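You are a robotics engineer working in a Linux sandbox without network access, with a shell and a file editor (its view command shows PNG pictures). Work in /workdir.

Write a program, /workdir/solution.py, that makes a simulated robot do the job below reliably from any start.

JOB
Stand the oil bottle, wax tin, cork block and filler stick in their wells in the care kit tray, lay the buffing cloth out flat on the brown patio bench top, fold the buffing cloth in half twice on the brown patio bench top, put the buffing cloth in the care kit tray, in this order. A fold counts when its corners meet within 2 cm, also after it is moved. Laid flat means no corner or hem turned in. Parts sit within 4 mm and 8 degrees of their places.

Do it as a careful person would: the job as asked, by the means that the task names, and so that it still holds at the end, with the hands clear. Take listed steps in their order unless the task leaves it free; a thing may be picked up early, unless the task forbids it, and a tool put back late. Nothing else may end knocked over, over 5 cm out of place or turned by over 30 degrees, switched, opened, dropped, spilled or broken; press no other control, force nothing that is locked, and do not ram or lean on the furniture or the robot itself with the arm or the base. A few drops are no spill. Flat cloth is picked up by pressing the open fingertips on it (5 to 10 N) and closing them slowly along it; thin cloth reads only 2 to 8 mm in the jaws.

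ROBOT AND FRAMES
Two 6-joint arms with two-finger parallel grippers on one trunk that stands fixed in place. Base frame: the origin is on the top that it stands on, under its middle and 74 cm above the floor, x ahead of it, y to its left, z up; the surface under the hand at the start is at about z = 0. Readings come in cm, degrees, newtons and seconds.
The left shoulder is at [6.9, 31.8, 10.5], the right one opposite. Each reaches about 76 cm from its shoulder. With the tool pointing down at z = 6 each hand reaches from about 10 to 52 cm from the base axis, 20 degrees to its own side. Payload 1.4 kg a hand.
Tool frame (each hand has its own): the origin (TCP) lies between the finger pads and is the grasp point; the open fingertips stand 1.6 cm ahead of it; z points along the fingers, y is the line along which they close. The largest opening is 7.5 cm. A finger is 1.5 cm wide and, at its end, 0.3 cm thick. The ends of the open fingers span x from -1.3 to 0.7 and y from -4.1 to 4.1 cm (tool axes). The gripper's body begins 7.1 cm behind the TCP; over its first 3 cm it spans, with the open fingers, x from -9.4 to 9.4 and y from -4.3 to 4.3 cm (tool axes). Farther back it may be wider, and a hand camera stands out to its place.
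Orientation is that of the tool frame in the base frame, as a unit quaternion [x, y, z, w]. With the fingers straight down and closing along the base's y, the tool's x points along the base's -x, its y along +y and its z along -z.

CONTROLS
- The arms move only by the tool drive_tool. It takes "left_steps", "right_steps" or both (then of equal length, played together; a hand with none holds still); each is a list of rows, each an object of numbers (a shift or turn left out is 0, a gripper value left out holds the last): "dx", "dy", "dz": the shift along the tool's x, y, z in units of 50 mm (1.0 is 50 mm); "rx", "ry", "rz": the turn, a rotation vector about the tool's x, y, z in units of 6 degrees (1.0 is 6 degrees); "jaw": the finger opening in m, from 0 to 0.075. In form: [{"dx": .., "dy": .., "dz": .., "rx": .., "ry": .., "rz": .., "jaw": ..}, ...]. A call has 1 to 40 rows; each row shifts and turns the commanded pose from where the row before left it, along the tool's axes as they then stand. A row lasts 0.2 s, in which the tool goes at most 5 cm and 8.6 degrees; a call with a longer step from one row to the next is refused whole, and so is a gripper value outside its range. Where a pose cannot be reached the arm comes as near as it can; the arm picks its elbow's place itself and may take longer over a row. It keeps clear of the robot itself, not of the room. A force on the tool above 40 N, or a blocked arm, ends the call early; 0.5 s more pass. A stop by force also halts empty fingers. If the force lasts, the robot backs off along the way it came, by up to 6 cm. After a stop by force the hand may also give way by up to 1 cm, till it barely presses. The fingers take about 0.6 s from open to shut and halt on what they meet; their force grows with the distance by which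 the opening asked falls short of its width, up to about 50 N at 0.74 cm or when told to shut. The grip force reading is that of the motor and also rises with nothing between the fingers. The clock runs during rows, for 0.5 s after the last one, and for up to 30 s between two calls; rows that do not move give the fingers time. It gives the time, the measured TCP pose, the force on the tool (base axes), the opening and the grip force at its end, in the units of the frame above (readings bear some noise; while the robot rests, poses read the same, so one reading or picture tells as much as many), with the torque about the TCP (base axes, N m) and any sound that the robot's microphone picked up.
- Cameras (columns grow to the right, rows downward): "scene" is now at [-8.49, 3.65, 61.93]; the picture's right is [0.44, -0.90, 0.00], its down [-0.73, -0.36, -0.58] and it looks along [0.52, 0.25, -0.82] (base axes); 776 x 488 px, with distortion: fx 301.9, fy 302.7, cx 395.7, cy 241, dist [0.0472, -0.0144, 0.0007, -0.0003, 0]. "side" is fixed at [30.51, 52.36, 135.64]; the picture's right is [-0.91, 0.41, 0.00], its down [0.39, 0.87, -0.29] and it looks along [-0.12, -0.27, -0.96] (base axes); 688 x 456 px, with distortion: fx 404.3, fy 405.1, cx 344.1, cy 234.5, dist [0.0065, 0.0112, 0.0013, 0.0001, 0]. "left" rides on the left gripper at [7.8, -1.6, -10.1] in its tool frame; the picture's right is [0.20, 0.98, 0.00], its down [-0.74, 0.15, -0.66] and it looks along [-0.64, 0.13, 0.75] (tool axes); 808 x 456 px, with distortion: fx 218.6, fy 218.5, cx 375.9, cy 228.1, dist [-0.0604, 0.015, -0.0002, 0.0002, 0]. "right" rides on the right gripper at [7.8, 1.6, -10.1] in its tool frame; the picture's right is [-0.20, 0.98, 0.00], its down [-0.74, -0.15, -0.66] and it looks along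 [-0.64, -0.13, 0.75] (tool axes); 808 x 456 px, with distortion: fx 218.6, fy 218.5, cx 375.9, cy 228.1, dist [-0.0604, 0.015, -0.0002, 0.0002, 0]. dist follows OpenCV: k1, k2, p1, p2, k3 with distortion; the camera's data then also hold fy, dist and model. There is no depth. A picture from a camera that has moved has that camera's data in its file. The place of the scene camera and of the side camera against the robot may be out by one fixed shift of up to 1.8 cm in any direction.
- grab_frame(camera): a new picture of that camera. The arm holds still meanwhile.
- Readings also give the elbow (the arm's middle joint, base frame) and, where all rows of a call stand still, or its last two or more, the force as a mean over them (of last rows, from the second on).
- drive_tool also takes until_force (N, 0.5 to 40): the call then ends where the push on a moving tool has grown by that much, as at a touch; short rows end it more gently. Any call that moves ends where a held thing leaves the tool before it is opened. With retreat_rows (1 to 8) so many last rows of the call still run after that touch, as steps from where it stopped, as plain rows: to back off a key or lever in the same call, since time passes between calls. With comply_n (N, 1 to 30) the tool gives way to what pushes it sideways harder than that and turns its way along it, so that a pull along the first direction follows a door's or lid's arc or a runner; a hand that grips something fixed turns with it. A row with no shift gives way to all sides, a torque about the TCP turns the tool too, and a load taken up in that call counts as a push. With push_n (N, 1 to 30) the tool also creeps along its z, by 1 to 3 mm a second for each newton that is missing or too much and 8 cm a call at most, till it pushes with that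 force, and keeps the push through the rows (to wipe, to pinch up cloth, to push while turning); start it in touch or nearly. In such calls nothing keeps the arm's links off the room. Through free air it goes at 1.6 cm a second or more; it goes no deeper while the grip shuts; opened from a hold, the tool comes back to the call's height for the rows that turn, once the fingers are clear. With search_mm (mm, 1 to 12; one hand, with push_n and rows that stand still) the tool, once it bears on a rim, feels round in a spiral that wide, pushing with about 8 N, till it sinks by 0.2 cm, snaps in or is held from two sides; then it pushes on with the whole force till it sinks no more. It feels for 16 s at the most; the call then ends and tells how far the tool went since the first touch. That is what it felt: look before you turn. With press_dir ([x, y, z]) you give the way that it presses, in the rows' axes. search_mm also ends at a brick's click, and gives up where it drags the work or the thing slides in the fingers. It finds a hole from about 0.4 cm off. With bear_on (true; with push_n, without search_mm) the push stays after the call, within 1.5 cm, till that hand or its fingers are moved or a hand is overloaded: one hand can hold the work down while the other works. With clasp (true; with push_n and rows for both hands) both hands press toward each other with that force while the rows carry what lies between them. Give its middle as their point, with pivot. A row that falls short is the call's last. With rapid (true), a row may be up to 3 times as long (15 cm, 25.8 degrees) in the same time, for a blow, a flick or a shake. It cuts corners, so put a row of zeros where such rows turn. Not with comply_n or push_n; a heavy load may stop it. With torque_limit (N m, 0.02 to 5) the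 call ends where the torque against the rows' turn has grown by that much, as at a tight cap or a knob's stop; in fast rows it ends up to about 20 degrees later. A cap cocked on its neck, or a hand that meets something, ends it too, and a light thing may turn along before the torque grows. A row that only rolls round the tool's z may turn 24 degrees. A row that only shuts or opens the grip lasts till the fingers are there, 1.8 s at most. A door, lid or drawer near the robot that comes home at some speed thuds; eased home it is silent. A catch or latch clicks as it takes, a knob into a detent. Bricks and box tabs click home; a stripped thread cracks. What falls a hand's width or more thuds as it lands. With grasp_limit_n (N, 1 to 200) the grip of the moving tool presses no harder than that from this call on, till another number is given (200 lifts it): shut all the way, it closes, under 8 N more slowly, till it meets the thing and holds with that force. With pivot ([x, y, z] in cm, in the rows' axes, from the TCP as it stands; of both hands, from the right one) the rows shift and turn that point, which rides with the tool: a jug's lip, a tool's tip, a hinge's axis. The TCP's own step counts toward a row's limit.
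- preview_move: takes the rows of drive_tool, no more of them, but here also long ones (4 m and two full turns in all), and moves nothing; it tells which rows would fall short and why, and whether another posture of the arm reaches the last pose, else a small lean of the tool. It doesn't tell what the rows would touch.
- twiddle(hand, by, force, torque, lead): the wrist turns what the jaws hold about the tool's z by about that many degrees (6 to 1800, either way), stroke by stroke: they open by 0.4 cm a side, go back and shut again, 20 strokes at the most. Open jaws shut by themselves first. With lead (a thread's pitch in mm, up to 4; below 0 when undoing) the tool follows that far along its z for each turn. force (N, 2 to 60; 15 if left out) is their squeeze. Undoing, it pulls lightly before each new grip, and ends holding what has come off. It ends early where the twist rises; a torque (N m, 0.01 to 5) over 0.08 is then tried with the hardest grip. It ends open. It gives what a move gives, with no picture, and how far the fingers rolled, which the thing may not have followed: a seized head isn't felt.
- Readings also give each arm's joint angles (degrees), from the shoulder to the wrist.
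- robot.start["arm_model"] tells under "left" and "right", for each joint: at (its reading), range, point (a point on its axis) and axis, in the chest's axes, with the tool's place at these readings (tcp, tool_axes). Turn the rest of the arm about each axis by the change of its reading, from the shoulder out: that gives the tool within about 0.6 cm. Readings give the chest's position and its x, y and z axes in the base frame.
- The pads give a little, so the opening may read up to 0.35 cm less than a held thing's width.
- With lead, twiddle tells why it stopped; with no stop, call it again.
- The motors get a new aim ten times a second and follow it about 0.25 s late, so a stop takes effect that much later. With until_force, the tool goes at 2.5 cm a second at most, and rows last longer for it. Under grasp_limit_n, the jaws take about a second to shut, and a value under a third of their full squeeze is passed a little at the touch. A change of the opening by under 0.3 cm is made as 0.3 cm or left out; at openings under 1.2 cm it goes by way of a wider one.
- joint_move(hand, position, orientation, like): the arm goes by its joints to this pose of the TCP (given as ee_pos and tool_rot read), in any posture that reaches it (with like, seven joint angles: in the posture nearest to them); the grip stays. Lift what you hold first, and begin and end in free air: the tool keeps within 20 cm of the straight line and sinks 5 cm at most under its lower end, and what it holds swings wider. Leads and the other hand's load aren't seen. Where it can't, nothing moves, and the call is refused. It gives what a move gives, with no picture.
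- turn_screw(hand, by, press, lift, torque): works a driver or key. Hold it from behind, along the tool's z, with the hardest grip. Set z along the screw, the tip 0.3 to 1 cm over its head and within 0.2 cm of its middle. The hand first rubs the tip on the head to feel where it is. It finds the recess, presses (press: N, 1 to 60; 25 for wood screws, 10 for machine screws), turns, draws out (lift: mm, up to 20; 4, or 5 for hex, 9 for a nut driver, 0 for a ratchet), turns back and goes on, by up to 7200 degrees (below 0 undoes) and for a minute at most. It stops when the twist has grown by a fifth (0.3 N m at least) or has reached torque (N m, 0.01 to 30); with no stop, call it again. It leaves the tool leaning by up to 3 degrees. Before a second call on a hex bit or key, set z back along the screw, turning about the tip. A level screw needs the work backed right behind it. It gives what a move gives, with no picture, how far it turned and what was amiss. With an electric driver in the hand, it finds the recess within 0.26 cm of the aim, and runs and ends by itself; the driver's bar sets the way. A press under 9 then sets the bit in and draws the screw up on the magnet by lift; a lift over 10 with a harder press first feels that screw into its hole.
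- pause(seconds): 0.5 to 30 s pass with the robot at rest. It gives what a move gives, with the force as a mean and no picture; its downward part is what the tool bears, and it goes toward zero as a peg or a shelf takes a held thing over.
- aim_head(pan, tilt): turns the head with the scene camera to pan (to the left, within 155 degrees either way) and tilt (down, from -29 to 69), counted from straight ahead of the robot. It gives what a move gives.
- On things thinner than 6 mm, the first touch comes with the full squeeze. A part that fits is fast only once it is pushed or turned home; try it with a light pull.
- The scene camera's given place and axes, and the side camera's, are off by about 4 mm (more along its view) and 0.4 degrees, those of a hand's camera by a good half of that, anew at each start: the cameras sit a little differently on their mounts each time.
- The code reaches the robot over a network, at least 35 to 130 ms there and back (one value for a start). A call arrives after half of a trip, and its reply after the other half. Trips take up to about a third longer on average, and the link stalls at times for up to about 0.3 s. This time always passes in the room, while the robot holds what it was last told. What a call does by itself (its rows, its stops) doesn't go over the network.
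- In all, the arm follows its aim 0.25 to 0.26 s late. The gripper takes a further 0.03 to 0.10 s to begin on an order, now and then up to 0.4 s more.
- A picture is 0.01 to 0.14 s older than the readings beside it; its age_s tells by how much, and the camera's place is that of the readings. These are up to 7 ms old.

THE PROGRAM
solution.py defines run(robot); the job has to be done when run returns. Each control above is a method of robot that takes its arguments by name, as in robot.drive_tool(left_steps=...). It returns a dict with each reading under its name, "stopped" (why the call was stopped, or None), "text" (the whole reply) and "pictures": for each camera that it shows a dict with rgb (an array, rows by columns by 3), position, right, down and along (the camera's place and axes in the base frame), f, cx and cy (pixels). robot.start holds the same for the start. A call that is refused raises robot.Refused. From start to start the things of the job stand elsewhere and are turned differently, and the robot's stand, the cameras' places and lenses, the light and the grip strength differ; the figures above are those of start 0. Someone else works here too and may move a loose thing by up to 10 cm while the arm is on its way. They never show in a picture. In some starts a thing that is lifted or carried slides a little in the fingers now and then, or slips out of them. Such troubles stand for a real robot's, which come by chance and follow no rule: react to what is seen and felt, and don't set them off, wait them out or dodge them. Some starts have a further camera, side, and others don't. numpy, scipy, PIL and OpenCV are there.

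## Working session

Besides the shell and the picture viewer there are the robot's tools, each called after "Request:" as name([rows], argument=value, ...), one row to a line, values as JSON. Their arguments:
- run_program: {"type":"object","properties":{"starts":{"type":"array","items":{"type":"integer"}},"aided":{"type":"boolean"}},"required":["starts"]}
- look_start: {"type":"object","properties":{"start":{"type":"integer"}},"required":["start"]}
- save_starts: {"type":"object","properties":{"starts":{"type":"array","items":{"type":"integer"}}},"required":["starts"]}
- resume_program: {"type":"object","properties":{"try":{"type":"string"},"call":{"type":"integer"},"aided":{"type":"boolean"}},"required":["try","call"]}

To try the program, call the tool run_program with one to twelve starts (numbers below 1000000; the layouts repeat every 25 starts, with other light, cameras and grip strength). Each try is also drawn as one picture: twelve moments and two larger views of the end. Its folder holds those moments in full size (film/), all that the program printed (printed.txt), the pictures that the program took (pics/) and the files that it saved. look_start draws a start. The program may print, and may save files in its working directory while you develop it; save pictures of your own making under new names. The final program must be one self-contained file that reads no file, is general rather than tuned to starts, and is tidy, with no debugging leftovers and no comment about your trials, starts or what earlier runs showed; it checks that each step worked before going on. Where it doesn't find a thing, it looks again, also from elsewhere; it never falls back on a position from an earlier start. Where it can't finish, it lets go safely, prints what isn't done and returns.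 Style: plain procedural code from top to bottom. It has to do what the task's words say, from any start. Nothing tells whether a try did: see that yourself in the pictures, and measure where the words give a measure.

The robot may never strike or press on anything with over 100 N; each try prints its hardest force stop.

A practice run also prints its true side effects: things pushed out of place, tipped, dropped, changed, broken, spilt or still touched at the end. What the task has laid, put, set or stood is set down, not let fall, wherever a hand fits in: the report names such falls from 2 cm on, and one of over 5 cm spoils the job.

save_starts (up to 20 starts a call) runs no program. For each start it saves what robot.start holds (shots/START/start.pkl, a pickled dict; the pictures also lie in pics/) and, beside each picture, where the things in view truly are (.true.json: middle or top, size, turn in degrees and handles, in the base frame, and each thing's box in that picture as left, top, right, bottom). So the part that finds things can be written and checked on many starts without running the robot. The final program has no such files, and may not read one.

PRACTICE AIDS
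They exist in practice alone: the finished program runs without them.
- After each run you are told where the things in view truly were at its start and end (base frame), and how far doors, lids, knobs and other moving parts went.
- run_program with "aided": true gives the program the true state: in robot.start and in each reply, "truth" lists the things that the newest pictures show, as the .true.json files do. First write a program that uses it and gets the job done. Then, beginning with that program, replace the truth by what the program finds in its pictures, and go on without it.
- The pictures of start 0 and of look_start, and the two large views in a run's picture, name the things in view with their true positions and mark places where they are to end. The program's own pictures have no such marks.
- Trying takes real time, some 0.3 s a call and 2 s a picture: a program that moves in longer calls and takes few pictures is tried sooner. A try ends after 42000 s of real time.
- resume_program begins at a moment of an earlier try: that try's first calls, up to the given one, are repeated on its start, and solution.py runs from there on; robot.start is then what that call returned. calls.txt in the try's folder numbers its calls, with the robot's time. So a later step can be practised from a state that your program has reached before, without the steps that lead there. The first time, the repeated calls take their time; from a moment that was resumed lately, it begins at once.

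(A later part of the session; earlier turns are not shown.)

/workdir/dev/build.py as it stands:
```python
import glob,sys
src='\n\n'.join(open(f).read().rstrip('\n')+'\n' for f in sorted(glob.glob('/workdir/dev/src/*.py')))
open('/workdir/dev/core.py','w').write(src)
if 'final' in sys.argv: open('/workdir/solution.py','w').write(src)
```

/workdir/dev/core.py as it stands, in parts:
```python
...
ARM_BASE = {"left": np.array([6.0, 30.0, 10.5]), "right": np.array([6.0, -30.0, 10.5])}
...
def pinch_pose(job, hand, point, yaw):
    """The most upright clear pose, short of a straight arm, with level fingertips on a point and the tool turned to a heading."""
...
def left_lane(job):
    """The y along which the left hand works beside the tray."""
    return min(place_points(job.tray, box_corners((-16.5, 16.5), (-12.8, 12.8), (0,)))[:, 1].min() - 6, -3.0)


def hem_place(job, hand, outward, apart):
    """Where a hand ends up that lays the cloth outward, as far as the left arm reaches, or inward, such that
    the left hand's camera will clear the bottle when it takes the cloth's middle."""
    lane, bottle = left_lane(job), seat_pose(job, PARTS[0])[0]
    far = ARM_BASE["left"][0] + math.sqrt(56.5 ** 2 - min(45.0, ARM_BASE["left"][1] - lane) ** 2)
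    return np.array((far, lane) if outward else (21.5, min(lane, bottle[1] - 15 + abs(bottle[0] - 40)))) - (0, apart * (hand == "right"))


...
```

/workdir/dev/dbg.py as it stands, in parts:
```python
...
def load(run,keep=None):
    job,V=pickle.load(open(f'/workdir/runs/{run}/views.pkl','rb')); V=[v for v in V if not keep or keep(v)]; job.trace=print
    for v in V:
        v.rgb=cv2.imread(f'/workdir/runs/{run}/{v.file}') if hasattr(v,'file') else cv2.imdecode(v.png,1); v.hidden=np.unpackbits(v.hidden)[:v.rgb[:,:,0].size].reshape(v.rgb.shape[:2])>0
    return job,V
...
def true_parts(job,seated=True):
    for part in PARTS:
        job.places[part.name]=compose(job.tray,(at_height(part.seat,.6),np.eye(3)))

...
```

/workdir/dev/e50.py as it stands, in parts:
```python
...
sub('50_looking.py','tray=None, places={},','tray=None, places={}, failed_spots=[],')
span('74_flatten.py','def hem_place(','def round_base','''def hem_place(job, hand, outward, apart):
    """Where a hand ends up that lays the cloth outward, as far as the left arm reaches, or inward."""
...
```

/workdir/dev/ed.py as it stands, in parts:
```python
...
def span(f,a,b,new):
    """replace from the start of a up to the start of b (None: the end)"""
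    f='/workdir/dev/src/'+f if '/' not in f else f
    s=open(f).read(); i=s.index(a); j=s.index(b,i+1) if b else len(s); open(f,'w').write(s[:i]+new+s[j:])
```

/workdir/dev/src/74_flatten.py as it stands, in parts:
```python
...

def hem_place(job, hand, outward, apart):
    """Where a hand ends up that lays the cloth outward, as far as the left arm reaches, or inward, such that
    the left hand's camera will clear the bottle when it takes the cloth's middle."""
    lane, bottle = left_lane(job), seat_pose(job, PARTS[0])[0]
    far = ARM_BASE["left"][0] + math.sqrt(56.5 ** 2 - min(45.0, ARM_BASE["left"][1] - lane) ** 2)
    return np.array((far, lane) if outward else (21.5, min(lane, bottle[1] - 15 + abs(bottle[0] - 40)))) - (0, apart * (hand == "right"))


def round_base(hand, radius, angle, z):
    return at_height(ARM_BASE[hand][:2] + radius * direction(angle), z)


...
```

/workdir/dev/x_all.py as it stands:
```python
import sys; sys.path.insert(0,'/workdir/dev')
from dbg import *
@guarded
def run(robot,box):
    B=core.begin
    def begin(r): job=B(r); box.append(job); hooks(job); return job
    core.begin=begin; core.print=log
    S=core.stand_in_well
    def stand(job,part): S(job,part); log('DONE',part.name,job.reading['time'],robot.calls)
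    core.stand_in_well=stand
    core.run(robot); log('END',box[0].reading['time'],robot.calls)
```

```bash
cd /workdir/dev; python3 build.py; cat > t145.py <<'E'
from fake import *
for tray in ((27.5,12),(32.5,12),(32.5,17),(32.5,22)):
    job=pickle.load(open('../runs/195_start130/job_70.pkl','rb')); job.tray=(np.array([*tray,0.]),job.tray[1]); true_parts(job)
    print(tray,'lane',left_lane(job),hem_place(job,'left',False,0),hem_place(job,'left',True,0))
    xs=np.arange(30,46,1.5); print('     ',' '.join('%4.0f'%x for x in xs))
    for y in np.arange(0,-16,-1.5):
        row=[]
        for x in xs:
            p=pinch_pose(job,'left',np.array([x,y]),-90)
            row.append('   .' if p is None else '%4.0f'%math.degrees(math.atan2(-p[1][1,2],-p[1][2,2])))
        print('%5.1f'%y,' '.join(row))
E
python3 t145.py; cat fake.py; cat dbg.py
```

```text
(27.5, 12) lane -6.840332420185334 [ 21.5  -11.64] [48.84 -6.84]
        30   32   33   34   36   38   39   40   42   44   45
  0.0    .    .    .    .    .    .    .    .    .    .    .
 -1.5    .    .    .    .    .    .    .    .    .    .    .
 -3.0    .    .    .    .    .    .    .    .    .    .    .
 -4.5   -0   -0   -0   -0    .    .    .    .    .    .    .
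 -6.0   -0   -0   -0    4    .    .    .    .    .    .    .
 -7.5   -0    4    4    4    .    .    .    .    .    .    .
 -9.0    4    4    8    8    .    .    .    .    .    .    .
-10.5    4    8    8   12   12    .    .    .    .    .    .
-12.0    8    8   12   12   16    .    .    .    .    .    .
-13.5   12   12   16   16   20   20    .    .    .    .    .
-15.0   16   16   20   20   24   24    .    .    .    .    .
(32.5, 12) lane -6.840332420185334 [21.5  -7.12] [48.84 -6.84]
        30   32   33   34   36   38   39   40   42   44   45
  0.0    .    .    .    .    .    .    .    .    .    .    .
 -1.5    .    .    .    .    .    .    .    .    .    .    .
 -3.0    .    .    .    .    .    .    .    .    .    .    .
 -4.5   -0   -0   -0   -0    4    4    8    8    .    .    .
 -6.0   -0   -0   -0    4    4    8    8   12    .    .    .
 -7.5   -0    4    4    4    8    8   12   16    .    .    .
 -9.0    4    4    8    8   12   12   16   16    .    .    .
-10.5    4    8    8   12   12   16   20   20    .    .    .
-12.0    8    8   12   12   16   20   20   24    .    .    .
-13.5   12   12   16   16   20   20   24    .    .    .    .
-15.0   16   16   20   20   24   24   28   28    .    .    .
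(32.5, 17) lane -3.0 [21.5 -3. ] [51.86 -3.  ]
        30   32   33   34   36   38   39   40   42   44   45
  0.0   -0   -0   -0   -0   -0   -0   -0   -0    .    .    .
 -1.5   -0   -0   -0   -0   -0   -0   -0    4    .    .    .
 -3.0   -0   -0   -0   -0   -0    4    4    8    .    .    .
 -4.5   -0   -0   -0   -0    4    4    8    8    .    .    .
 -6.0   -0   -0   -0    4    4    8    8   12    .    .    .
 -7.5   -0    4    4    4    8    8   12   16   16    .    .
 -9.0    4    4    8    8   12   12   16   16   20    .    .
-10.5    4    8    8   12   12   16   20   20   24   28    .
-12.0    8    8   12   12   16   20   20   24   28   28   32
-13.5   12   12   16   16   20   20   24   28   28   32   36
-15.0   16   16   20   20   24   24   28   28   32   36   40
(32.5, 22) lane -3.0 [21.5 -3. ] [51.86 -3.  ]
        30   32   33   34   36   38   39   40   42   44   45
  0.0   -0   -0   -0   -0   -0   -0   -0   -0    4    .    .
 -1.5   -0   -0   -0   -0   -0   -0   -0    4    8    .    .
 -3.0   -0   -0   -0   -0   -0    4    4    8    8   12    .
 -4.5   -0   -0   -0   -0    4    4    8    8   12   16   20
 -6.0   -0   -0   -0    4    4    8    8   12   16   20   20
 -7.5   -0    4    4    4    8    8   12   16   16   20   24
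 -9.0    4    4    8    8   12   12   16   16   20   24   28
-10.5    4    8    8   12   12   16   20   20   24   28   32
-12.0    8    8   12   12   16   20   20   24   28   28   32
-13.5   12   12   16   16   20   20   24   28   28   32   36
-15.0   16   16   20   20   24   24   28   28   32   36   40
"""kinematic stand-in for the robot"""
from dbg import *
class Fake:
    def __init__(s,job):
        s.cmd={h:forward(h,job.q[h]) for h in HANDS}; s.q={h:job.q[h].copy() for h in HANDS}; s.w={h:4. for h in HANDS}; s.t=0; s.calls=0; s.rows=[]; s.pics=[SimpleNamespace(cam='scene')]; s.job=job; s.worst={}
        job.command=dict(s.cmd); job.robot=s; note(job,s.read())
    def read(s):
        r={'text':'','time':s.t,'stopped':None,'head pan, tilt':np.zeros(2)}
        for h,side in zip(HANDS,(-1,1)):
            q=s.q[h]; r[h+'_joint angles']=[side*q[0],q[1],0,q[2]+90,q[3]+90,90-side*q[4],-side*q[5]]; r[h+'_width']=s.w[h]; r[h+'_force']=[0,0,0]
            r[h+'_ee_pos']=forward(h,q)[0]; r[h+'_tool_rot']=Rotation.from_matrix(forward(h,q)[1]).as_quat()
        return r
    def pause(s,seconds): s.t+=seconds; return s.read()
    def drive_tool(s,left_steps=None,right_steps=None,**k):
        n=len(left_steps or right_steps); s.calls+=1; s.t+=.5+.2*n; rows=[]
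        for i in range(n):
            for h,st in zip(HANDS,(left_steps,right_steps)):
                if st:
                    w=st[i]; s.cmd[h]=compose(s.cmd[h],(5*np.array([w.get(k,0) for k in('dx','dy','dz')]),rot(6*np.array([w.get(k,0) for k in('rx','ry','rz')]))))
                    if 'jaw' in w: s.w[h]=max(.24,100*w['jaw'])
            for h in HANDS:
                c=inverse(h,s.cmd[h])
                if c is None: print('BEYOND',h,s.cmd[h][0])
                else: s.q[h]=c-np.clip(c-s.q[h],-FRICTION_LAG,FRICTION_LAG)
            q=s.q; P={h:true_pose(s.job,h,q[h]) for h in HANDS}
            rows.append(np.r_[tip_of(P['left']),tip_of(P['right']),arm_gap(s.job,q),[clearance(s.job,h,[P[h]],s.w[h])[0] for h in HANDS],[math.degrees(math.acos(min(1,-P[h][1][2,2]))) for h in HANDS]])
        s.rows.append(np.array(rows)); return s.read()
def shape_of(poly,cell=.2):
    ground=grid_points((-25,75),(-75,100),cell,.2); mask=np.zeros(ground.shape[:2],np.uint8)
    cv2.fillPoly(mask,[np.round((np.array(poly)-ground[0,0,:2])/cell).astype(np.int32)[:,::-1]],1)
    contour=cv2.findContours(mask,cv2.RETR_EXTERNAL,cv2.CHAIN_APPROX_NONE)[0][0]; points=ground[mask>0][:,:2]
    return SimpleNamespace(outline=ground[contour[:,0,1],contour[:,0,0],:2],points=points,middle=points.mean(0),cover=len(points)*(cell/35)**2,cell=cell,origin=ground[0,0,:2],level=.2,depth=cv2.distanceTransform(mask,cv2.DIST_L2,5)*cell)
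def fake_job(run='033_start3'):
    job=pickle.load(open(f'/workdir/runs/{run}/job_parts.pkl','rb')); job.failed_spots=[]; job.trace=print; job.hook=lambda *a:None; Fake(job); return job
core.stretch=lambda job:hands_apart(job)
core.aim_by_cloth=lambda *a:None; core.cloth_reach=lambda *a:[17.5,17.5]
import dbg; dbg.log=print
"""dev helpers: truth, logging"""
import os,sys,pickle,time,core
from core import *
np.set_printoptions(precision=2,suppress=True,linewidth=200)
def start_no(): return int(os.getcwd().split('start')[-1])
LOGF=None
def log(*a,**k):
    global LOGF
    if LOGF is None: LOGF=open('log.txt','w')
    print(*a,file=LOGF,flush=True,**k)
class Spy:
    """wraps robot: remembers truth, keeps pictures"""
    def __init__(s,robot): s.r=robot; s.start=robot.start; s.Refused=robot.Refused; s.truth={t['name']:t for t in robot.start.get('truth') or []}; s.n=0; s.pics=[]; s.calls=0; s.t0=time.time(); s.cmd={h:read_pose(robot.start,h) for h in HANDS}; s.moves=[]
    def __getattr__(s,name):
        f=getattr(s.r,name)
        def g(**kw):
            r=f(**kw); s.calls+=1
            if name=='drive_tool':
                for h in HANDS:
                    if h+'_steps' not in kw: continue
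                    Q=[]
                    for w in kw[h+'_steps']:
                        s.cmd[h]=compose(s.cmd[h],(5*np.array([w.get(k,0) for k in('dx','dy','dz')]),rot(6*np.array([w.get(k,0) for k in('rx','ry','rz')])))); Q.append(inverse(h,s.cmd[h]))
                    if r['stopped']: s.cmd[h]=read_pose(r,h)
                    s.moves.append((h,Q,inverse(h,read_pose(r,h)),r['stopped'],s.calls))
            if name=='grab_frame':
                s.n+=1; s.truth.update({t['name']:t for t in r.get('truth') or []}); s.seen=[t['name'] for t in r.get('truth') or []]
            elif r.get('stopped'): log('STOPPED',name,r['stopped'][:170])
            elif name=='drive_tool' and 'out of reach' in r['text']: log('SHORT',[l for l in r['text'].splitlines() if 'out of reach' in l],[np.round(r[h+'_ee_pos']).tolist() for h in HANDS],[np.round(r[h+'_joint angles']).tolist() for h in HANDS])
            return r
        return g
_look=core.look
def look(job,camera,tag=''):
    v=_look(job,camera); v.cam=camera; v.tag=tag; v.truth=dict(job.robot.truth); v.reading={k:x for k,x in job.reading.items() if k not in('pictures','text','truth','arm_model')}; v.arms={h:job.q[h].copy() for h in HANDS}
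    w=SimpleNamespace(**vars(v)); os.makedirs('v',exist_ok=True); w.file=f'v/{len(job.robot.pics):03d}.png'; cv2.imwrite(w.file,v.rgb,[cv2.IMWRITE_PNG_COMPRESSION,1]); w.rgb=None; w.hidden=np.packbits(v.hidden); w.call=job.robot.calls
    job.robot.pics.append(w); return v
core.look=look
def dump(job):
    job.trace=job.hook=None
    pickle.dump((SimpleNamespace(**{k:v for k,v in vars(job).items() if k!='robot'}),job.robot.pics),open('views.pkl','wb'))
def load(run,keep=None):
    job,V=pickle.load(open(f'/workdir/runs/{run}/views.pkl','rb')); V=[v for v in V if not keep or keep(v)]; job.trace=print
    for v in V:
        v.rgb=cv2.imread(f'/workdir/runs/{run}/{v.file}') if hasattr(v,'file') else cv2.imdecode(v.png,1); v.hidden=np.unpackbits(v.hidden)[:v.rgb[:,:,0].size].reshape(v.rgb.shape[:2])>0
    return job,V
def keep(job,name): pickle.dump(SimpleNamespace(**{k:v for k,v in vars(job).items() if k not in('robot','reading','trace','hook')}),open(f'job_{name}.pkl','wb')); log('KEEP',name,'calls',job.robot.calls,'t',job.reading['time'])
def restore(robot,run,name):
    job=pickle.load(open(f'/workdir/runs/{run}/job_{name}.pkl','rb')); job.robot=robot; job.trace=log; job.failed_spots=[]; job.hook=lambda name:cloth(job,'h '+name); note(job,robot.start); job.load=getattr(job,'load',dict.fromkeys(HANDS,np.zeros((0,3)))); return job
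def miss(job,hand,pose):
    p,R=tool(job,hand); return p-pose[0],rotvec(R@pose[1].T)
def cloth(job,tag,cam='scene'):
    look(job,cam,tag); return truth_log(job,tag)
def truth_log(job,tag):
    t=job.robot.truth['buffing cloth']; C=np.array(t['own_corners'])
    log('CLOTH',tag,'' if 'buffing cloth' in job.robot.seen else 'STALE',C.tolist(),t['lies_open'],'t',job.reading['time'],'calls',job.robot.calls)
    return C
def tag(job,name): job.robot.pics[-1].tag=name
def spread(C): return round(max(norm(a[:2]-b[:2]) for a in C for b in C),1)
def wrap_fn(name,after=None,before=None):
    f=getattr(core,name)
    def g(*a,**k):
        if before: before(*a,**k)
        r=f(*a,**k)
        if after: after(r,*a,**k)
        return r
    setattr(core,name,g); globals()[name]=g
def _take(job,shape,spots,**k):
    [v for v in job.robot.pics if v.cam=='scene'][-1].spots=spots
wrap_fn('take',before=_take)
def _pinched(r,job,spots,*a,**k):
    for h,p in spots.items(): log('  pinch',h,tip_of(p)[:2].round(1),'yaw',round(heading(p[1][:,1])-90),'tilt',round(math.degrees(math.acos(-p[1][2,2]))),'off',(tip_of(tool(job,h))-tip_of(p)).round(1),'w',width(job,h))
wrap_fn('pinch',_pinched)
def _pressed(r,job,spots,force,*a,**k):
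    log('  press',force,*[((tip_of(tool(job,h))-tip_of(p)).round(1),job.reading[h+'_force']) for h,p in spots.items()])
wrap_fn('press',_pressed)
def true_parts(job,seated=True):
    for part in PARTS:
        job.places[part.name]=compose(job.tray,(at_height(part.seat,.6),np.eye(3)))

def parts_from_truth(job):
    for part in PARTS:
        for n,t in job.robot.truth.items():
            if n.endswith(part.name): job.places[part.name]=(at_height(t['centre'],t['foot_top_z'][0]),rot_z(t['yaw']+90))
def state(job,name):
    shape=see_cloth(job); t=job.robot.truth['buffing cloth']['lies_open']; tag(job,f'{name} {t} {shape.cover:.2f}'); C=truth_log(job,name)
    if shape.cover>.7 or name[0]!='s':
        q=four_sides(shape); log('  quad',q.corners.round(1).tolist(),'sides',q.sides.round(1),'gaps',q.gaps.round(1)); shape.quad=q
    if name[0]!='s':
        D=np.linalg.norm(C[:,None]-C,axis=-1); log('  pairs',np.sort(D[np.triu_indices(4,1)]).round(1))
    return shape,t
def guarded(f):
    def run(robot):
        import traceback
        box=[]
        try: f(Spy(robot),box)
        except Exception as e: log('FAILED',traceback.format_exc()[-900:])
        finally:
            if box: dump(box[0])
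    return run
def end_job(robot,run):
    job=pickle.load(open(f'/workdir/runs/{run}/views.pkl','rb'))[0]; job.robot=robot; job.trace=log; note(job,robot.start); return job
def corners(job): return np.array(job.robot.truth['buffing cloth']['own_corners'])
def closeup(job,hand,point,tag,yaw=None,z=7):
    yaw=bearing(hand,point) if yaw is None else yaw
    p=at_height(np.array(point[:2])-3*direction(yaw),z)
    travel(job,{hand:nearest_pose(job,hand,p,attitude(yaw,10),job.q[hand])},{hand:7.5}); note(job,job.robot.pause(seconds=.5)); look(job,hand,tag); return truth_log(job,tag)
def dist(job,tag,cam='scene'):
    C=cloth(job,tag,cam); log('  d01 d12 d23 d30 d02 d13',[float(round(norm(C[i]-C[j]),1)) for i,j in ((0,1),(1,2),(2,3),(3,0),(0,2),(1,3))]); return C
def take_at(job,pts,yaws=None):
    spots={h:pinch_pose(job,h,np.array(p[:2]),(yaws or {}).get(h,0)) for h,p in pts.items()}
    travel(job,{h:above(p,4) for h,p in spots.items()},dict.fromkeys(spots,4)); pinch(job,spots); return spots
def rapid(job,hands,offsets):
    rows={}
    for h in hands:
        base=job.command[h]; poses=[base]+[(base[0]+np.array(o[:3],float),rot(np.array(o[3:6] if len(o)>3 else (0,0,0),float))@base[1]) for o in offsets]
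        rows[h]=[row_between(a,b) for a,b in zip(poses,poses[1:])]; job.command[h]=poses[-1]
    drive(job,rows,rapid=True)
def jshake(job,hands,dqs):
    rows={}
    for h in hands:
        q=inverse(h,job.command[h]); poses=[job.command[h]]+[forward(h,q+np.array(d,float)) for d in dqs]
        rows[h]=[row_between(a,b) for a,b in zip(poses,poses[1:])]; job.command[h]=poses[-1]
    t=job.reading['time']; drive(job,rows,rapid=True); log('  shake took',round(job.reading['time']-t,1),len(dqs),[l for l in job.reading['text'].split('\n') if 'reach' in l or 'stop' in l])
def variant():
    import fcntl
    with open('/workdir/dev/queue.txt','r+') as f:
        fcntl.flock(f,fcntl.LOCK_EX); L=f.read().splitlines(); f.seek(0); f.truncate(); f.write('\n'.join(L[1:]))
    log('VARIANT',L[0]); return SimpleNamespace(**eval('dict(%s)'%L[0]))
def flat108(robot,box):
    job=restore(robot,'042_start108','parts'); box.append(job)
    travel(job,{h:above(rest_pose(job,h),1) for h in HANDS})
    return job,state(job,'s5')[0]
def pairs(job,tag,cam='scene',P=((0,1),(3,2))):
    look(job,cam,tag); C=corners(job); log('PAIRS',tag,*[(C[j]-C[i]).round(1) for i,j in P],'z',C[:,2],'tips',*[tip_of(tool(job,h)).round(1) for h in HANDS],'w',[width(job,h) for h in HANDS],'' if 'buffing cloth' in job.robot.seen else 'STALE'); return C
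def move_tips(job,routes,axes,step=2.5): carry(job,routes,axes,step)
def half108(robot,box,run='052_start108'):
    job=end_job(robot,run); box.append(job); job.hook=lambda n:None
    job.command={h:read_pose(robot.start,h) for h in HANDS}
    for k in range(2): travel(job,{h:above(rest_pose(job,h),1-k) for h in HANDS})
    return job,state(job,'f1')[0]
LIMIT=[1200]
def save(job): pickle.dump(SimpleNamespace(**{k:v for k,v in vars(job).items() if k not in('robot','reading','trace','hook')}),open(f'job_{job.robot.calls}.pkl','wb'))
def hooks(job):
    job.trace=log; count=itertools.count()
    def hook(name,shape=None):
        if name in('open','in','deep','shut','lshut','arc','swept','end'):
            if name=='open': tag(job,name); C=corners(job); o=np.argsort(-C[:,0]); job.order=[*sorted(o[:2],key=lambda k:C[k,2]),*sorted(o[2:],key=lambda k:-C[k,2])]
            else:
                if name in('lshut','arc','swept'): look(job,'left',name)
                look(job,'right',name)
            C=corners(job)[job.order]; t=tip_of(tool(job,'right')); save(job); log('  call',job.robot.calls)
            return log('#',name.ljust(6),'B',C[0],'rel',*(C[1:]-C[0]).round(1),'MAX %.1f'%max(norm(a-b) for a in C for b in C),'| held-tip',*(C[2:]-t).round(1),'z %.1f'%t[2],'w',[width(job,h) for h in HANDS],'' if 'buffing cloth' in job.robot.seen else 'STALE')
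        if name in('sshut','sin'): look(job,'left',name)
        if shape is None: look(job,'scene')
        t=job.robot.truth['buffing cloth']; C=np.array(t['own_corners']); D=np.sort(np.linalg.norm(C[:,None]-C,axis=-1)[np.triu_indices(4,1)]).round(1); k=next(count)
        s=f"@{k} {name} call {job.robot.calls} t {job.reading['time']:.0f} open {t['lies_open']}"+('' if 'buffing cloth' in job.robot.seen else ' STALE')
        if shape is not None:
            s+=f' cover {shape.cover:.2f}'
            if name!='flat' or shape.cover>.8: q=four_sides(shape); s+=f' sides {q.sides.round(1)} gaps {q.gaps.round(1)}'+(f' shear {q.shear:.1f}' if shape.cover>.8 else '')
            pickle.dump(SimpleNamespace(**{k:v for k,v in vars(job).items() if k not in('robot','reading','trace','hook')}),open(f'job_{job.robot.calls}.pkl','wb'))
        if name!='flat': s+=f' pairs {D} w {[width(job,h) for h in HANDS]}'
        if name=='flat' and job.reading['time']>LIMIT[0]: log(s); raise KeyError('time')
        log(s); log('   C',C.tolist()); [v for v in job.robot.pics if v.cam=='scene'][-1].tag=f"{name}{k} {t['lies_open']}"
    job.hook=hook
def resume(robot,box,run,call):
    job=pickle.load(open(f'/workdir/runs/{run}/job_{call}.pkl','rb')); job.robot=robot; job.aim=getattr(job,'aim',dict.fromkeys(HANDS,np.zeros(3))); job.on_cloth=True; job.berth=1.2; job.edge=getattr(job,'edge',job.tray[0][0]+29.5); note(job,robot.start); box.append(job); hooks(job); return job
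```

```bash
cd /workdir/dev; cat > t146.py <<'E'
from fake import *
job=pickle.load(open('../runs/195_start130/job_70.pkl','rb')); job.tray=(np.array([27.5,12,0.]),job.tray[1]); true_parts(job)
for x in (17.5,19,21.5):
  for y in (-26,-30,-34,-38,-40):
    row=[]
    for yaw in range(-45,106,15):
        p=pinch_pose(job,'right',np.array([x,y]),yaw)
        row.append('   .' if p is None else '%4.0f'%math.degrees(math.acos(-p[1][2,2])))
    print(x,y,' '.join(row))
E
python3 t146.py; sed -n 1,60p src/20_hand.py; grep -l "moved" ../runs/153*/log.txt; grep -h -B3 -A6 " moved " ../runs/153*/log.txt | cut -c1-200 | head -80
```

```text
17.5 -26   24   16   28   32   32   32    .    .    .    .    .
17.5 -30   28   32   32    .    .    .    .    .    .    .    .
17.5 -34   28   32   32    .    .    .    .    .    .    .    .
17.5 -38   24   24   28   28   28   16   28    .    .    .    .
17.5 -40   16   20   20   20    8   16   28    .    .    .    .
19 -26   16   12   20   24   24   28   28   32   28   16   28
19 -30   12   24   28   28   28   32    .    .   24    .    .
19 -34   20   24   24   28   32   32   28   24    .    .    .
19 -38   16   16   20   24   20   12   20    .    .    .    .
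19 -40   12   12   16   16    4    8   20    .    .    .    .
21.5 -26    4    0    0   12   16   16   20   12    4    8   20
21.5 -30    4    4   16   16   20   20   16    8   12   28    .
21.5 -34    0   12   16   16   20   12    4   12   24    .    .
21.5 -38    4    8    8   12    0    0    4   16    .    .    .
21.5 -40    0    0    4    0    0    0    0   16   16    .    .
# --------------------------------------------------------------------------- the hand's shape


def box_corners(xs, ys, zs):
    return np.array([(x, y, z) for x in xs for y in ys for z in zs], float)


def finger_corners(side, opening):
    """The corners of a finger in the tool's frame: four at its tip, then four at its root."""
    inner = side * opening / 2
    return np.r_[box_corners((-1.2, 0.6), (inner, inner + side * 0.35), (1.6,)),
                 box_corners((-6.2, 1.8), (inner, inner + side * 2.1), (-6.6,))]


def hide_hand(view, mount, opening):
    """Mark the pixels that show the camera's own gripper."""
    body = box_corners((-9.4, 1.2), (-6.0, 6.0), (-7.1, -9.0))
    mask = np.zeros(view.hidden.shape, np.uint8)
    for corners in (finger_corners(1, opening), finger_corners(-1, opening), body):
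        cv2.fillConvexPoly(mask, cv2.convexHull(project(view, corners, mount).astype(np.int32)), 1)
    view.hidden = cv2.dilate(mask, np.ones((17, 17))) > 0
    view.hidden[int(project(view, body, mount)[:, 1].min()) + 40:] = True


def hand_points(job, hand, opening):
    """Points all over the fingers, what they hold, the gripper's body and its camera, in the tool's frame."""
    points = [job.load[hand], box_corners(np.linspace(-9.4, 1.2, 7), np.linspace(-4.8, 4.8, 7), (-7.1, -10.0, -13.0)),
              box_corners((-8.0, -4.4, -0.8), (-3.5, 0.0, 3.5), (-16.0, -19.0)),
              job.mount[hand][0] + box_corners(*[(-1.7, 0.0, 1.7)] * 3)]
    for side in (-1, 1):
        tip, root = finger_corners(side, opening).reshape(2, 4, 3)
        for share in np.linspace(0, 1, 8):
            level = tip + (root - tip) * share
            points += [level, (level[:2] + level[2:]) / 2]
    return np.concatenate(points)


def distance_to(thing, points):
    """How far points are from a thing: a cylinder or a box, with its pose at the middle of its foot."""
    local = (points - thing.pose[0]) @ thing.pose[1]
    if len(thing.size) == 1:
        beyond = np.stack([np.linalg.norm(local[..., :2], axis=-1) - thing.size[0],
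                           np.abs(local[..., 2] - thing.height / 2) - thing.height / 2], -1)
    else:
        beyond = np.abs(local) - (*thing.size, thing.height)
    return np.linalg.norm(np.maximum(beyond, 0), axis=-1) + np.minimum(beyond.max(-1), 0)


def obstacles(job):
    """The camera's pole, the arms' feet, the tray's walls and the parts as far as they are known, these with a berth."""
    things = [SimpleNamespace(pose=(at_height(centre, 0), np.eye(3)), size=(radius,), height=height) for centre, radius, height in (
        ((0, 0), 2.5, 70.0), ((0, 0), 5.0, 14.0), (ARM_BASE["left"], 7.4, 17.0), (ARM_BASE["right"], 7.4, 17.0))]
    things += [SimpleNamespace(pose=compose(job.tray, (at_height(centre, 0), np.eye(3))), size=half, height=TRAY_HEIGHT)
               for centre, half in TRAY_WALLS if job.tray]
    return things + [SimpleNamespace(pose=job.places[part.name], size=np.add(part.size, 0.4), height=part.height + 0.5)
                     for part in PARTS if part.name in job.places]


def wrist_motor(q, pose):
    """The middle of the motor that stands out from the wrist."""
```

```bash
cd /workdir; ls shots | tr '\n' ' '; python3 - <<'E'
import json,glob
for s in range(25):
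    for f in glob.glob(f'/workdir/shots/{s}/pics/*scene.true.json'):
        T=json.load(open(f)); T=T if isinstance(T,list) else T.get('things',T)
        for t in T:
            if 'tray' in t['name'] and 'well' not in t['name']: print(s,t['name'],t.get('centre'),t.get('yaw'))
E
```

```text
0 1 10 11 12 13 14 15 16 17 18 19 2 20 21 22 23 24 3 4 5 6 7 8 9 0 care kit tray None -90.0
1 care kit tray None -90.0
1 care kit tray [32.5, 17.0, 1.8] 90.0
2 care kit tray None -90.0
3 care kit tray None -90.0
3 care kit tray [32.5, 22.0, 1.8] 90.0
4 care kit tray None -90.0
4 care kit tray [32.5, 17.0, 1.8] 90.0
5 care kit tray None -90.0
5 care kit tray [32.5, 17.0, 1.8] 90.0
6 care kit tray None -90.0
6 care kit tray [27.5, 12.0, 1.8] 90.0
7 care kit tray None -90.0
8 care kit tray None -90.0
8 care kit tray [27.5, 12.0, 1.8] 90.0
9 care kit tray None -90.0
9 care kit tray [32.5, 17.0, 1.8] 90.0
10 care kit tray None -90.0
10 care kit tray [32.5, 17.0, 1.8] 90.0
11 care kit tray None -90.0
11 care kit tray [32.5, 12.0, 1.8] 90.0
12 care kit tray None -90.0
12 care kit tray [27.5, 12.0, 1.8] 90.0
13 care kit tray None -90.0
13 care kit tray [32.5, 17.0, 1.8] 90.0
14 care kit tray None -90.0
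15 care kit tray None -90.0
15 care kit tray [32.5, 17.0, 1.8] 90.0
16 care kit tray None -90.0
16 care kit tray [32.5, 17.0, 1.8] 90.0
17 care kit tray None -90.0
17 care kit tray [32.5, 17.0, 1.8] 90.0
18 care kit tray None -90.0
18 care kit tray [32.5, 22.0, 1.8] 90.0
19 care kit tray None -90.0
19 care kit tray [32.5, 17.0, 1.8] 90.0
20 care kit tray None -90.0
20 care kit tray [32.5, 22.0, 1.8] 90.0
21 care kit tray None -90.0
21 care kit tray [32.5, 17.0, 1.8] 90.0
22 care kit tray None -90.0
22 care kit tray [32.5, 17.0, 1.8] 90.0
23 care kit tray None -90.0
24 care kit tray None -90.0
```

```bash
cd /workdir; grep -n "fold\|moved\|centre\|tent\|TROUBLE" runs/153_start162/log.txt | cut -c1-220 | head -30; grep -l " moved " runs/*/log.txt; grep -h -B4 -A3 " moved " runs/*/log.txt | cut -c1-200 | tail -60
```

```text
261:TROUBLE the left hand can't get down at [44.  -4.5]
264:TROUBLE the left hand can't get down at [44.  -4.5]
267:TROUBLE the left hand can't get down at [44.  -4.5]
270:TROUBLE the left hand can't get down at [44.  -4.5]
300:    shape = fold_cloth(job)
301:  File "/workdir/dev/core.py", line 2128, in fold_cloth
runs/035_start3/log.txt
runs/055_start108/log.txt
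runs/056_start108/log.txt
runs/057_start108/log.txt
runs/103_start108/log.txt
runs/192_start130/log.txt
runs/193_start130/log.txt
runs/194_start130/log.txt
  press {'right': 5} (array([ 0.1, -0. ,  0.1]), [2.1, -1.5, 7.8])
  pre                          moved c0 c1 c3 c2 [ 0.9  0.9 -1.  -1.9] short c1 c2 0.3 1.1 w 4.44
  press {'right': 9} (array([ 0. , -0.2, -0.1]), [-1.0, 1.6, 10.1])
  1.3                          moved c0 c1 c3 c2 [ 1.7  1.8 -2.3 -3.3] short c1 c2 0.3 1.2 w 1.28
  press {'right': 4} (array([-0.2, -0.1, -0. ]), [1.1, -1.2, 8.2])
{'lean': 0}                    moved c0 c1 c3 c2 [ 2.   2.3 -2.3 -3.5] short c1 c2 0.6 1.4 w 0.29
  press {'right': 5} (array([-0.3, -0.1, -0.1]), [0.0, -1.1, 7.7])
  pre                          moved c0 c1 c3 c2 [ 1.8  2.  -1.9 -3.2] short c1 c2 0.5 1.4 w 4.44
  press {'right': 18} (array([-0. , -0.1, -0.2]), [2.5, -0.9, 18.5])
STOPPED drive_tool stopped in row 7 (right hand): the held thing left the tool; the commanded pose is now the measured one
  press {'right': 18} (array([-0.1, -0.4, -0.2]), [0.4, 1.6, 21.8])
  1.3                          moved c0 c1 c3 c2 [ 1.8  2.4 -3.1 -4.4] short c1 c2 0.8 1.5 w 1.16
  press {'right': 4} (array([-0.1, -0.1, -0. ]), [2.3, -2.5, 11.5])
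{'f': 18}                      moved c0 c1 c3 c2 [ 1.9  2.7 -3.2 -5.2] short c1 c2 1.0 2.2 w 0.32
  press {'right': 5} (array([-0.1, -0.2, -0.1]), [0.3, 0.2, 9.7])
  pre                          moved c0 c1 c3 c2 [ 1.8  2.6 -1.8 -3.6] short c1 c2 1.1 2.0 w 3.39
  press {'right': 9} (array([-0.1, -0.1, -0.1]), [-1.5, -0.5, 10.8])
  1.3                          moved c0 c1 c3 c2 [ 1.8  2.6 -2.1 -3.9] short c1 c2 1.0 2.0 w 1.19
  press {'right': 4} (array([-0.3, -0.3, -0. ]), [-0.3, -1.0, 7.8])
{'op': 3.4}                    moved c0 c1 c3 c2 [ 1.8  2.6 -2.1 -3.9] short c1 c2 1.1 2.0 w 0.41
  press {'right': 5} (array([-0.3, -0.2, -0. ]), [-0.4, -0.5, 7.9])
  pre                          moved c0 c1 c3 c2 [ 1.8  2.6 -1.9 -3.6] short c1 c2 1.1 1.9 w 5.6
  press {'right': 9} (array([-0.1, -0.3, -0.1]), [0.9, 1.3, 11.3])
  1.3                          moved c0 c1 c3 c2 [ 2.7  3.9 -3.6 -5.6] short c1 c2 1.5 2.2 w 1.25
  press {'right': 4} (array([-0.3, -0.2, -0. ]), [-0.3, -1.2, 8.0])
{'op': 5.6}                    moved c0 c1 c3 c2 [ 2.7  3.9 -3.6 -5.6] short c1 c2 1.5 2.2 w 0.46
  press {'right': 5} (array([-0.3, -0.1, -0. ]), [1.4, -0.7, 8.4])
  pre                          moved c0 c1 c3 c2 [ 2.1  3.1 -2.1 -3.7] short c1 c2 1.3 1.7 w 4.44
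  press {'right': 9} (array([ 0.1, -0.3, -0.1]), [1.1, 0.9, 10.6])
  1.3                          moved c0 c1 c3 c2 [ 2.3  3.4 -2.8 -4.6] short c1 c2 1.4 1.9 w 1.28
  press {'right': 4} (array([-0.2, -0.1, -0.1]), [1.2, -0.7, 8.0])
{'pre': 6}                     moved c0 c1 c3 c2 [ 2.6  4.2 -3.2 -5.1] short c1 c2 1.9 2.0 w 0.29
  press {'right': 5} (array([-0.2, -0.1, -0.1]), [-2.0, -0.6, 7.6])
  pre                          moved c0 c1 c3 c2 [ 2.6  4.2 -3.1 -5. ] short c1 c2 1.8 2.0 w 4.38
  press {'right': 9} (array([-0. , -0.1, -0.2]), [-0.3, -0.2, 10.8])
  1.3                          moved c0 c1 c3 c2 [ 2.9  4.8 -3.2 -5.7] short c1 c2 2.2 2.7 w 1.22
  press {'right': 4} (array([ 0.3, -0.1, -0.1]), [1.0, -1.1, 7.0])
{'pre': 0.5}                   moved c0 c1 c3 c2 [ 3.   5.  -3.2 -6.1] short c1 c2 2.2 3.1 w 0.32
  press {'right': 5} (array([ 0.2,  0. , -0.2]), [2.2, -0.5, 7.6])
--
VARIANT F=6
    edge 13    edge 8    edge 13    edge 8  corner left [-0.63 -0.07]
  press {'left': 6} (array([-0. , -0. ,  0.6]), [1.5, -2.7, 10.0])
pressed [ 1.52 -0.93  0.61] w 4.06 [1.5, -2.7, 10.0] moved [[0.0, 0.0], [0.0, 0.0], [0.0, 0.0], [0.0, 0.0]]
shut [ 2.75 -0.83  0.46] w 0.33 [-5.6, 6.0, 5.5] moved [[-0.9, 1.7], [-0.4, 0.4], [-0.4, 0.4], [-0.9, 1.5]]
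up [ 4.6  -0.86  5.88] w 0.33 [-4.1, 4.8, -1.8] moved [[-0.3, 3.7], [-0.4, 0.4], [-0.4, 0.4], [-0.5, 3.3]]
--
VARIANT F=6,lean=3,k=1.3
    edge 13    edge 8    edge 13    edge 8  corner left [-0.75 -0.01]
  press {'left': 6} (array([-0.2, -0.2,  0.5]), [1.5, -2.0, 8.8])
pressed [ 1.43 -1.1   0.52] w 4.06 [1.5, -2.0, 8.8] moved [[0.0, 0.0], [0.0, 0.0], [0.0, 0.0], [0.0, 0.0]]
shut [ 3.33 -0.86  0.47] w 0.32 [-5.8, 5.9, 4.8] moved [[-1.0, 1.4], [-0.6, 0.6], [-0.5, 0.5], [-1.0, 1.3]]
up [ 5.15 -0.91  6.18] w 0.32 [-5.1, 6.0, -2.1] moved [[-0.4, 3.6], [-0.6, 0.6], [-0.5, 0.5], [-0.7, 2.8]]
--
VARIANT F=12,k=1.3,F2=5
    edge 13    edge 7    edge 13    edge 7  corner left [-0.69 -0.07]
  press {'left': 12} (array([-0.2, -0.1,  0.5]), [0.2, 1.1, 13.0])
pressed [ 1.4  -0.99  0.49] w 4.06 [0.2, 1.1, 13.0] moved [[0.0, 0.0], [0.0, 0.0], [0.0, 0.0], [0.0, 0.0]]
shut [ 3.77 -0.52  1.13] w 0.24 [-4.4, 6.5, 0.7] moved [[-0.8, 1.4], [-0.5, 0.5], [-0.5, 0.5], [-0.7, 1.1]]
up [ 5.52 -0.59  6.8 ] w 0.23 [-4.6, 5.5, -2.0] moved [[-0.3, 3.3], [-0.5, 0.5], [-0.5, 0.5], [-0.4, 2.7]]
```

```bash
cd /workdir/dev; cat ed.py; python3 - <<'E'
from ed import *
span('74_flatten.py','def hem_place','def round_base','''def hem_place(job, hand, outward, apart):
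    """Where a hand ends up that lays the cloth inward, or outward as far as the left arm reaches."""
    lane = left_lane(job)
    far = ARM_BASE["left"][0] + math.sqrt(56.5 ** 2 - min(45.0, ARM_BASE["left"][1] - lane) ** 2)
    return np.array((far if outward else 21.5, lane - apart * (hand == "right")))


''')
E
python3 build.py; sed -n 1,25p src/74_flatten.py
sed -i 's/park(job); fold_once(job,S); see(.fold.)/S2=shape_of([(51,lane+3),(16,lane+3),(16,lane-32),(51,lane-32)]); core.see_cloth=lambda job:S2; park(job); fold_once(job,S); see("fold")/' t144.py; time python3 t144.py
```

```text
"""edit helpers"""
def sub(f,a,b):
    f='/workdir/dev/src/'+f if '/' not in f else f
    s=open(f).read(); assert s.count(a)>=1,(f,a); open(f,'w').write(s.replace(a,b))
def span(f,a,b,new):
    """replace from the start of a up to the start of b (None: the end)"""
    f='/workdir/dev/src/'+f if '/' not in f else f
    s=open(f).read(); i=s.index(a); j=s.index(b,i+1) if b else len(s); open(f,'w').write(s[:i]+new+s[j:])
# --------------------------------------------------------------------------- laying the cloth out


def left_lane(job):
    """The y along which the left hand works beside the tray."""
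    return min(place_points(job.tray, box_corners((-16.5, 16.5), (-12.8, 12.8), (0,)))[:, 1].min() - 6, -3.0)


def hem_place(job, hand, outward, apart):
    """Where a hand ends up that lays the cloth inward, or outward as far as the left arm reaches."""
    lane = left_lane(job)
    far = ARM_BASE["left"][0] + math.sqrt(56.5 ** 2 - min(45.0, ARM_BASE["left"][1] - lane) ** 2)
    return np.array((far if outward else 21.5, lane - apart * (hand == "right")))


def round_base(hand, radius, angle, z):
    return at_height(ARM_BASE[hand][:2] + radius * direction(angle), z)


def draw_out(job, shape):
    """Lift the cloth by an outlying tip and draw it out along the bench; gives the way that its tail points."""
    options = []
    for tip, hand in itertools.product(shape.outline[sharp_corners(shape.outline, 150)], HANDS):
        yaw = bearing(hand, tip) + wrap(heading(tip - shape.middle) - bearing(hand, tip), 180)
        cost, pose = pinch_near(job, hand, shape, tip, yaw, 1.6, {skew: abs(skew) / 30 for skew in range(-75, 76, 25)})
(32.5, 12) in gap,clL,clR [15.   1.1  1.8] at [22. -5. -1.] [ 21. -36.   1.] tilt [89. 70.]
(32.5, 12) fold gap,clL,clR [13.2  1.4  3. ] at [55. -8.  9.] [ 22. -37.   6.] tilt [65. 41.]
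(32.5, 12) turn gap,clL,clR [ 5.7 -1.3  1.6] at [ 48. -10.  -3.] [ 27. -31.  -1.] tilt [32. 30.]
(32.5, 12) open gap,clL,clR [-2.6 -4.  -0.1] at [ 28. -19.  -7.] [ 30. -29.   1.] tilt [39. 66.]
(32.5, 12) closed gap,clL,clR [-0.2  2.3  0.9] at [ 24. -10.  -2.] [ 25. -24.   2.] tilt [36. 66.]
(32.5, 12) over gap,clL,clR [9.2 2.2 0.3] at [ 47. -12.   7.] [ 51. -25.   2.] tilt [34. 70.]
(32.5, 12) take gap,clL,clR [-1.1  0.8  3.6] at [ 29. -18.   2.] [ 28. -25.  -0.] tilt [62. 47.]
(32.5, 12) in gap,clL,clR [18.1  1.2 13.9] at [29. 19.  2.] [ 17. -59.  23.] tilt [60. 30.]
(32.5, 12) park gap,clL,clR [46.7  5.1 13.9] at [29. 21.  9.] [ 17. -59.  23.] tilt [34. 30.]
(27.5, 12) in gap,clL,clR [15.   1.1  1.8] at [22. -5. -1.] [ 21. -36.   4.] tilt [80. 63.]
(27.5, 12) fold gap,clL,clR [4.5 2.5 3.2] at [34. -5. -2.] [ 22. -37.   7.] tilt [58. 33.]
(27.5, 12) turn gap,clL,clR [ 6.7 -1.5  1.6] at [ 52. -15.  -4.] [ 27. -31.  -1.] tilt [36. 30.]
(27.5, 12) open gap,clL,clR [-2.6 -4.  -0.1] at [ 28. -19.  -7.] [ 30. -29.   1.] tilt [41. 66.]
(27.5, 12) closed gap,clL,clR [-0.2  2.3  0.9] at [ 24. -10.  -2.] [ 25. -24.   2.] tilt [36. 66.]
(27.5, 12) over gap,clL,clR [9.2 3.  0.3] at [ 26. -10.  -1.] [ 51. -25.   2.] tilt [34. 70.]
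(27.5, 12) take gap,clL,clR [-1.1  0.8  3.7] at [ 26. -18.   2.] [ 26. -25.  -0.] tilt [62. 47.]
(27.5, 12) in gap,clL,clR [16.7  1.1 13.9] at [24. 21.  6.] [ 17. -59.  23.] tilt [60. 30.]
(27.5, 12) park gap,clL,clR [46.   1.9 13.9] at [24. 21.  9.] [ 17. -59.  23.] tilt [34. 30.]
(32.5, 22) in gap,clL,clR [15.5  3.1  1.8] at [21. -2. -1.] [ 22. -31.   0.] tilt [85. 69.]
(32.5, 22) fold gap,clL,clR [10.6  2.5  2.4] at [37. -2. -2.] [ 22. -34.   6.] tilt [62. 41.]
(32.5, 22) turn gap,clL,clR [ 5.8 -1.1  1.7] at [ 52. -15.  -4.] [ 27. -28.  -1.] tilt [32. 30.]
(32.5, 22) open gap,clL,clR [-2.6 -4.  -0.1] at [ 28. -19.  -7.] [ 30. -29.   1.] tilt [39. 66.]
(32.5, 22) closed gap,clL,clR [-0.2  2.3  0.9] at [ 24. -10.  -2.] [ 25. -24.   2.] tilt [36. 66.]
(32.5, 22) over gap,clL,clR [9.2 3.  0.3] at [ 26. -10.  -1.] [ 51. -25.   2.] tilt [34. 70.]
(32.5, 22) take gap,clL,clR [-1.2  0.8  3.6] at [ 29. -15.   2.] [ 28. -22.  -0.] tilt [62. 47.]
(32.5, 22) in gap,clL,clR [19.7  1.2 13.9] at [29. 29.  2.] [ 17. -59.  23.] tilt [60. 30.]
(32.5, 22) park gap,clL,clR [47.7  5.1 13.9] at [29. 31.  9.] [ 17. -59.  23.] tilt [34. 30.]
real	0m28.819s
user	0m28.558s
sys	0m0.229s
```

```bash
cd /workdir/dev; sed -i 's/^LIMIT=\[1200\]/LIMIT=[1500]/' dbg.py; cp x_all.py ../solution.py; cp -r src src_203; cat sum2.py
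```

```text
import sys,glob,re
for f in sorted(glob.glob(f'/workdir/runs/{sys.argv[1]}*/log.txt')):
    L=open(f).read().splitlines(); out=[]
    for l in L:
        if l.startswith('DONE filler'): out.append('parts@'+l.split()[3])
        elif l.startswith('@'):
            w=l.split(); name=w[1]
            if name in('flat','turned','moved'):
                s=('' if name=='flat' else name)+w[7]
                m=re.search(r'gaps \[(.*?)\] shear (\S+)',l)
                if m and float(w[7])>.9: g=[float(x) for x in m[1].split()]; s+=f'(g{g.index(max(g))}={max(g)},s{m[2]})'
                out.append(s)
            elif name in('fold','squared','stow'):
                p=[float(x) for x in re.search(r'pairs \[(.*?)\]',l)[1].split()]
                out.append(f'{name.upper()}[{w[3]}]'+(f'{p[0]}/{p[1]}' if p[5]>25 else f'{p[5]}'))
        elif l.startswith('lay '): out.append('OUT' if 'True' in l else 'IN')
        elif l.startswith('turn'): out.append(l.replace(' ','_').upper())
        elif l.startswith('TROUBLE') or l.startswith('Stopped'): out.append('!<'+re.sub(r'stopped in row \d+ ','',l[8:])[:48]+'>')
        elif 'Error' in l: out.append(l)
    print('==',f.split('/')[-2],' '.join(out))
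```

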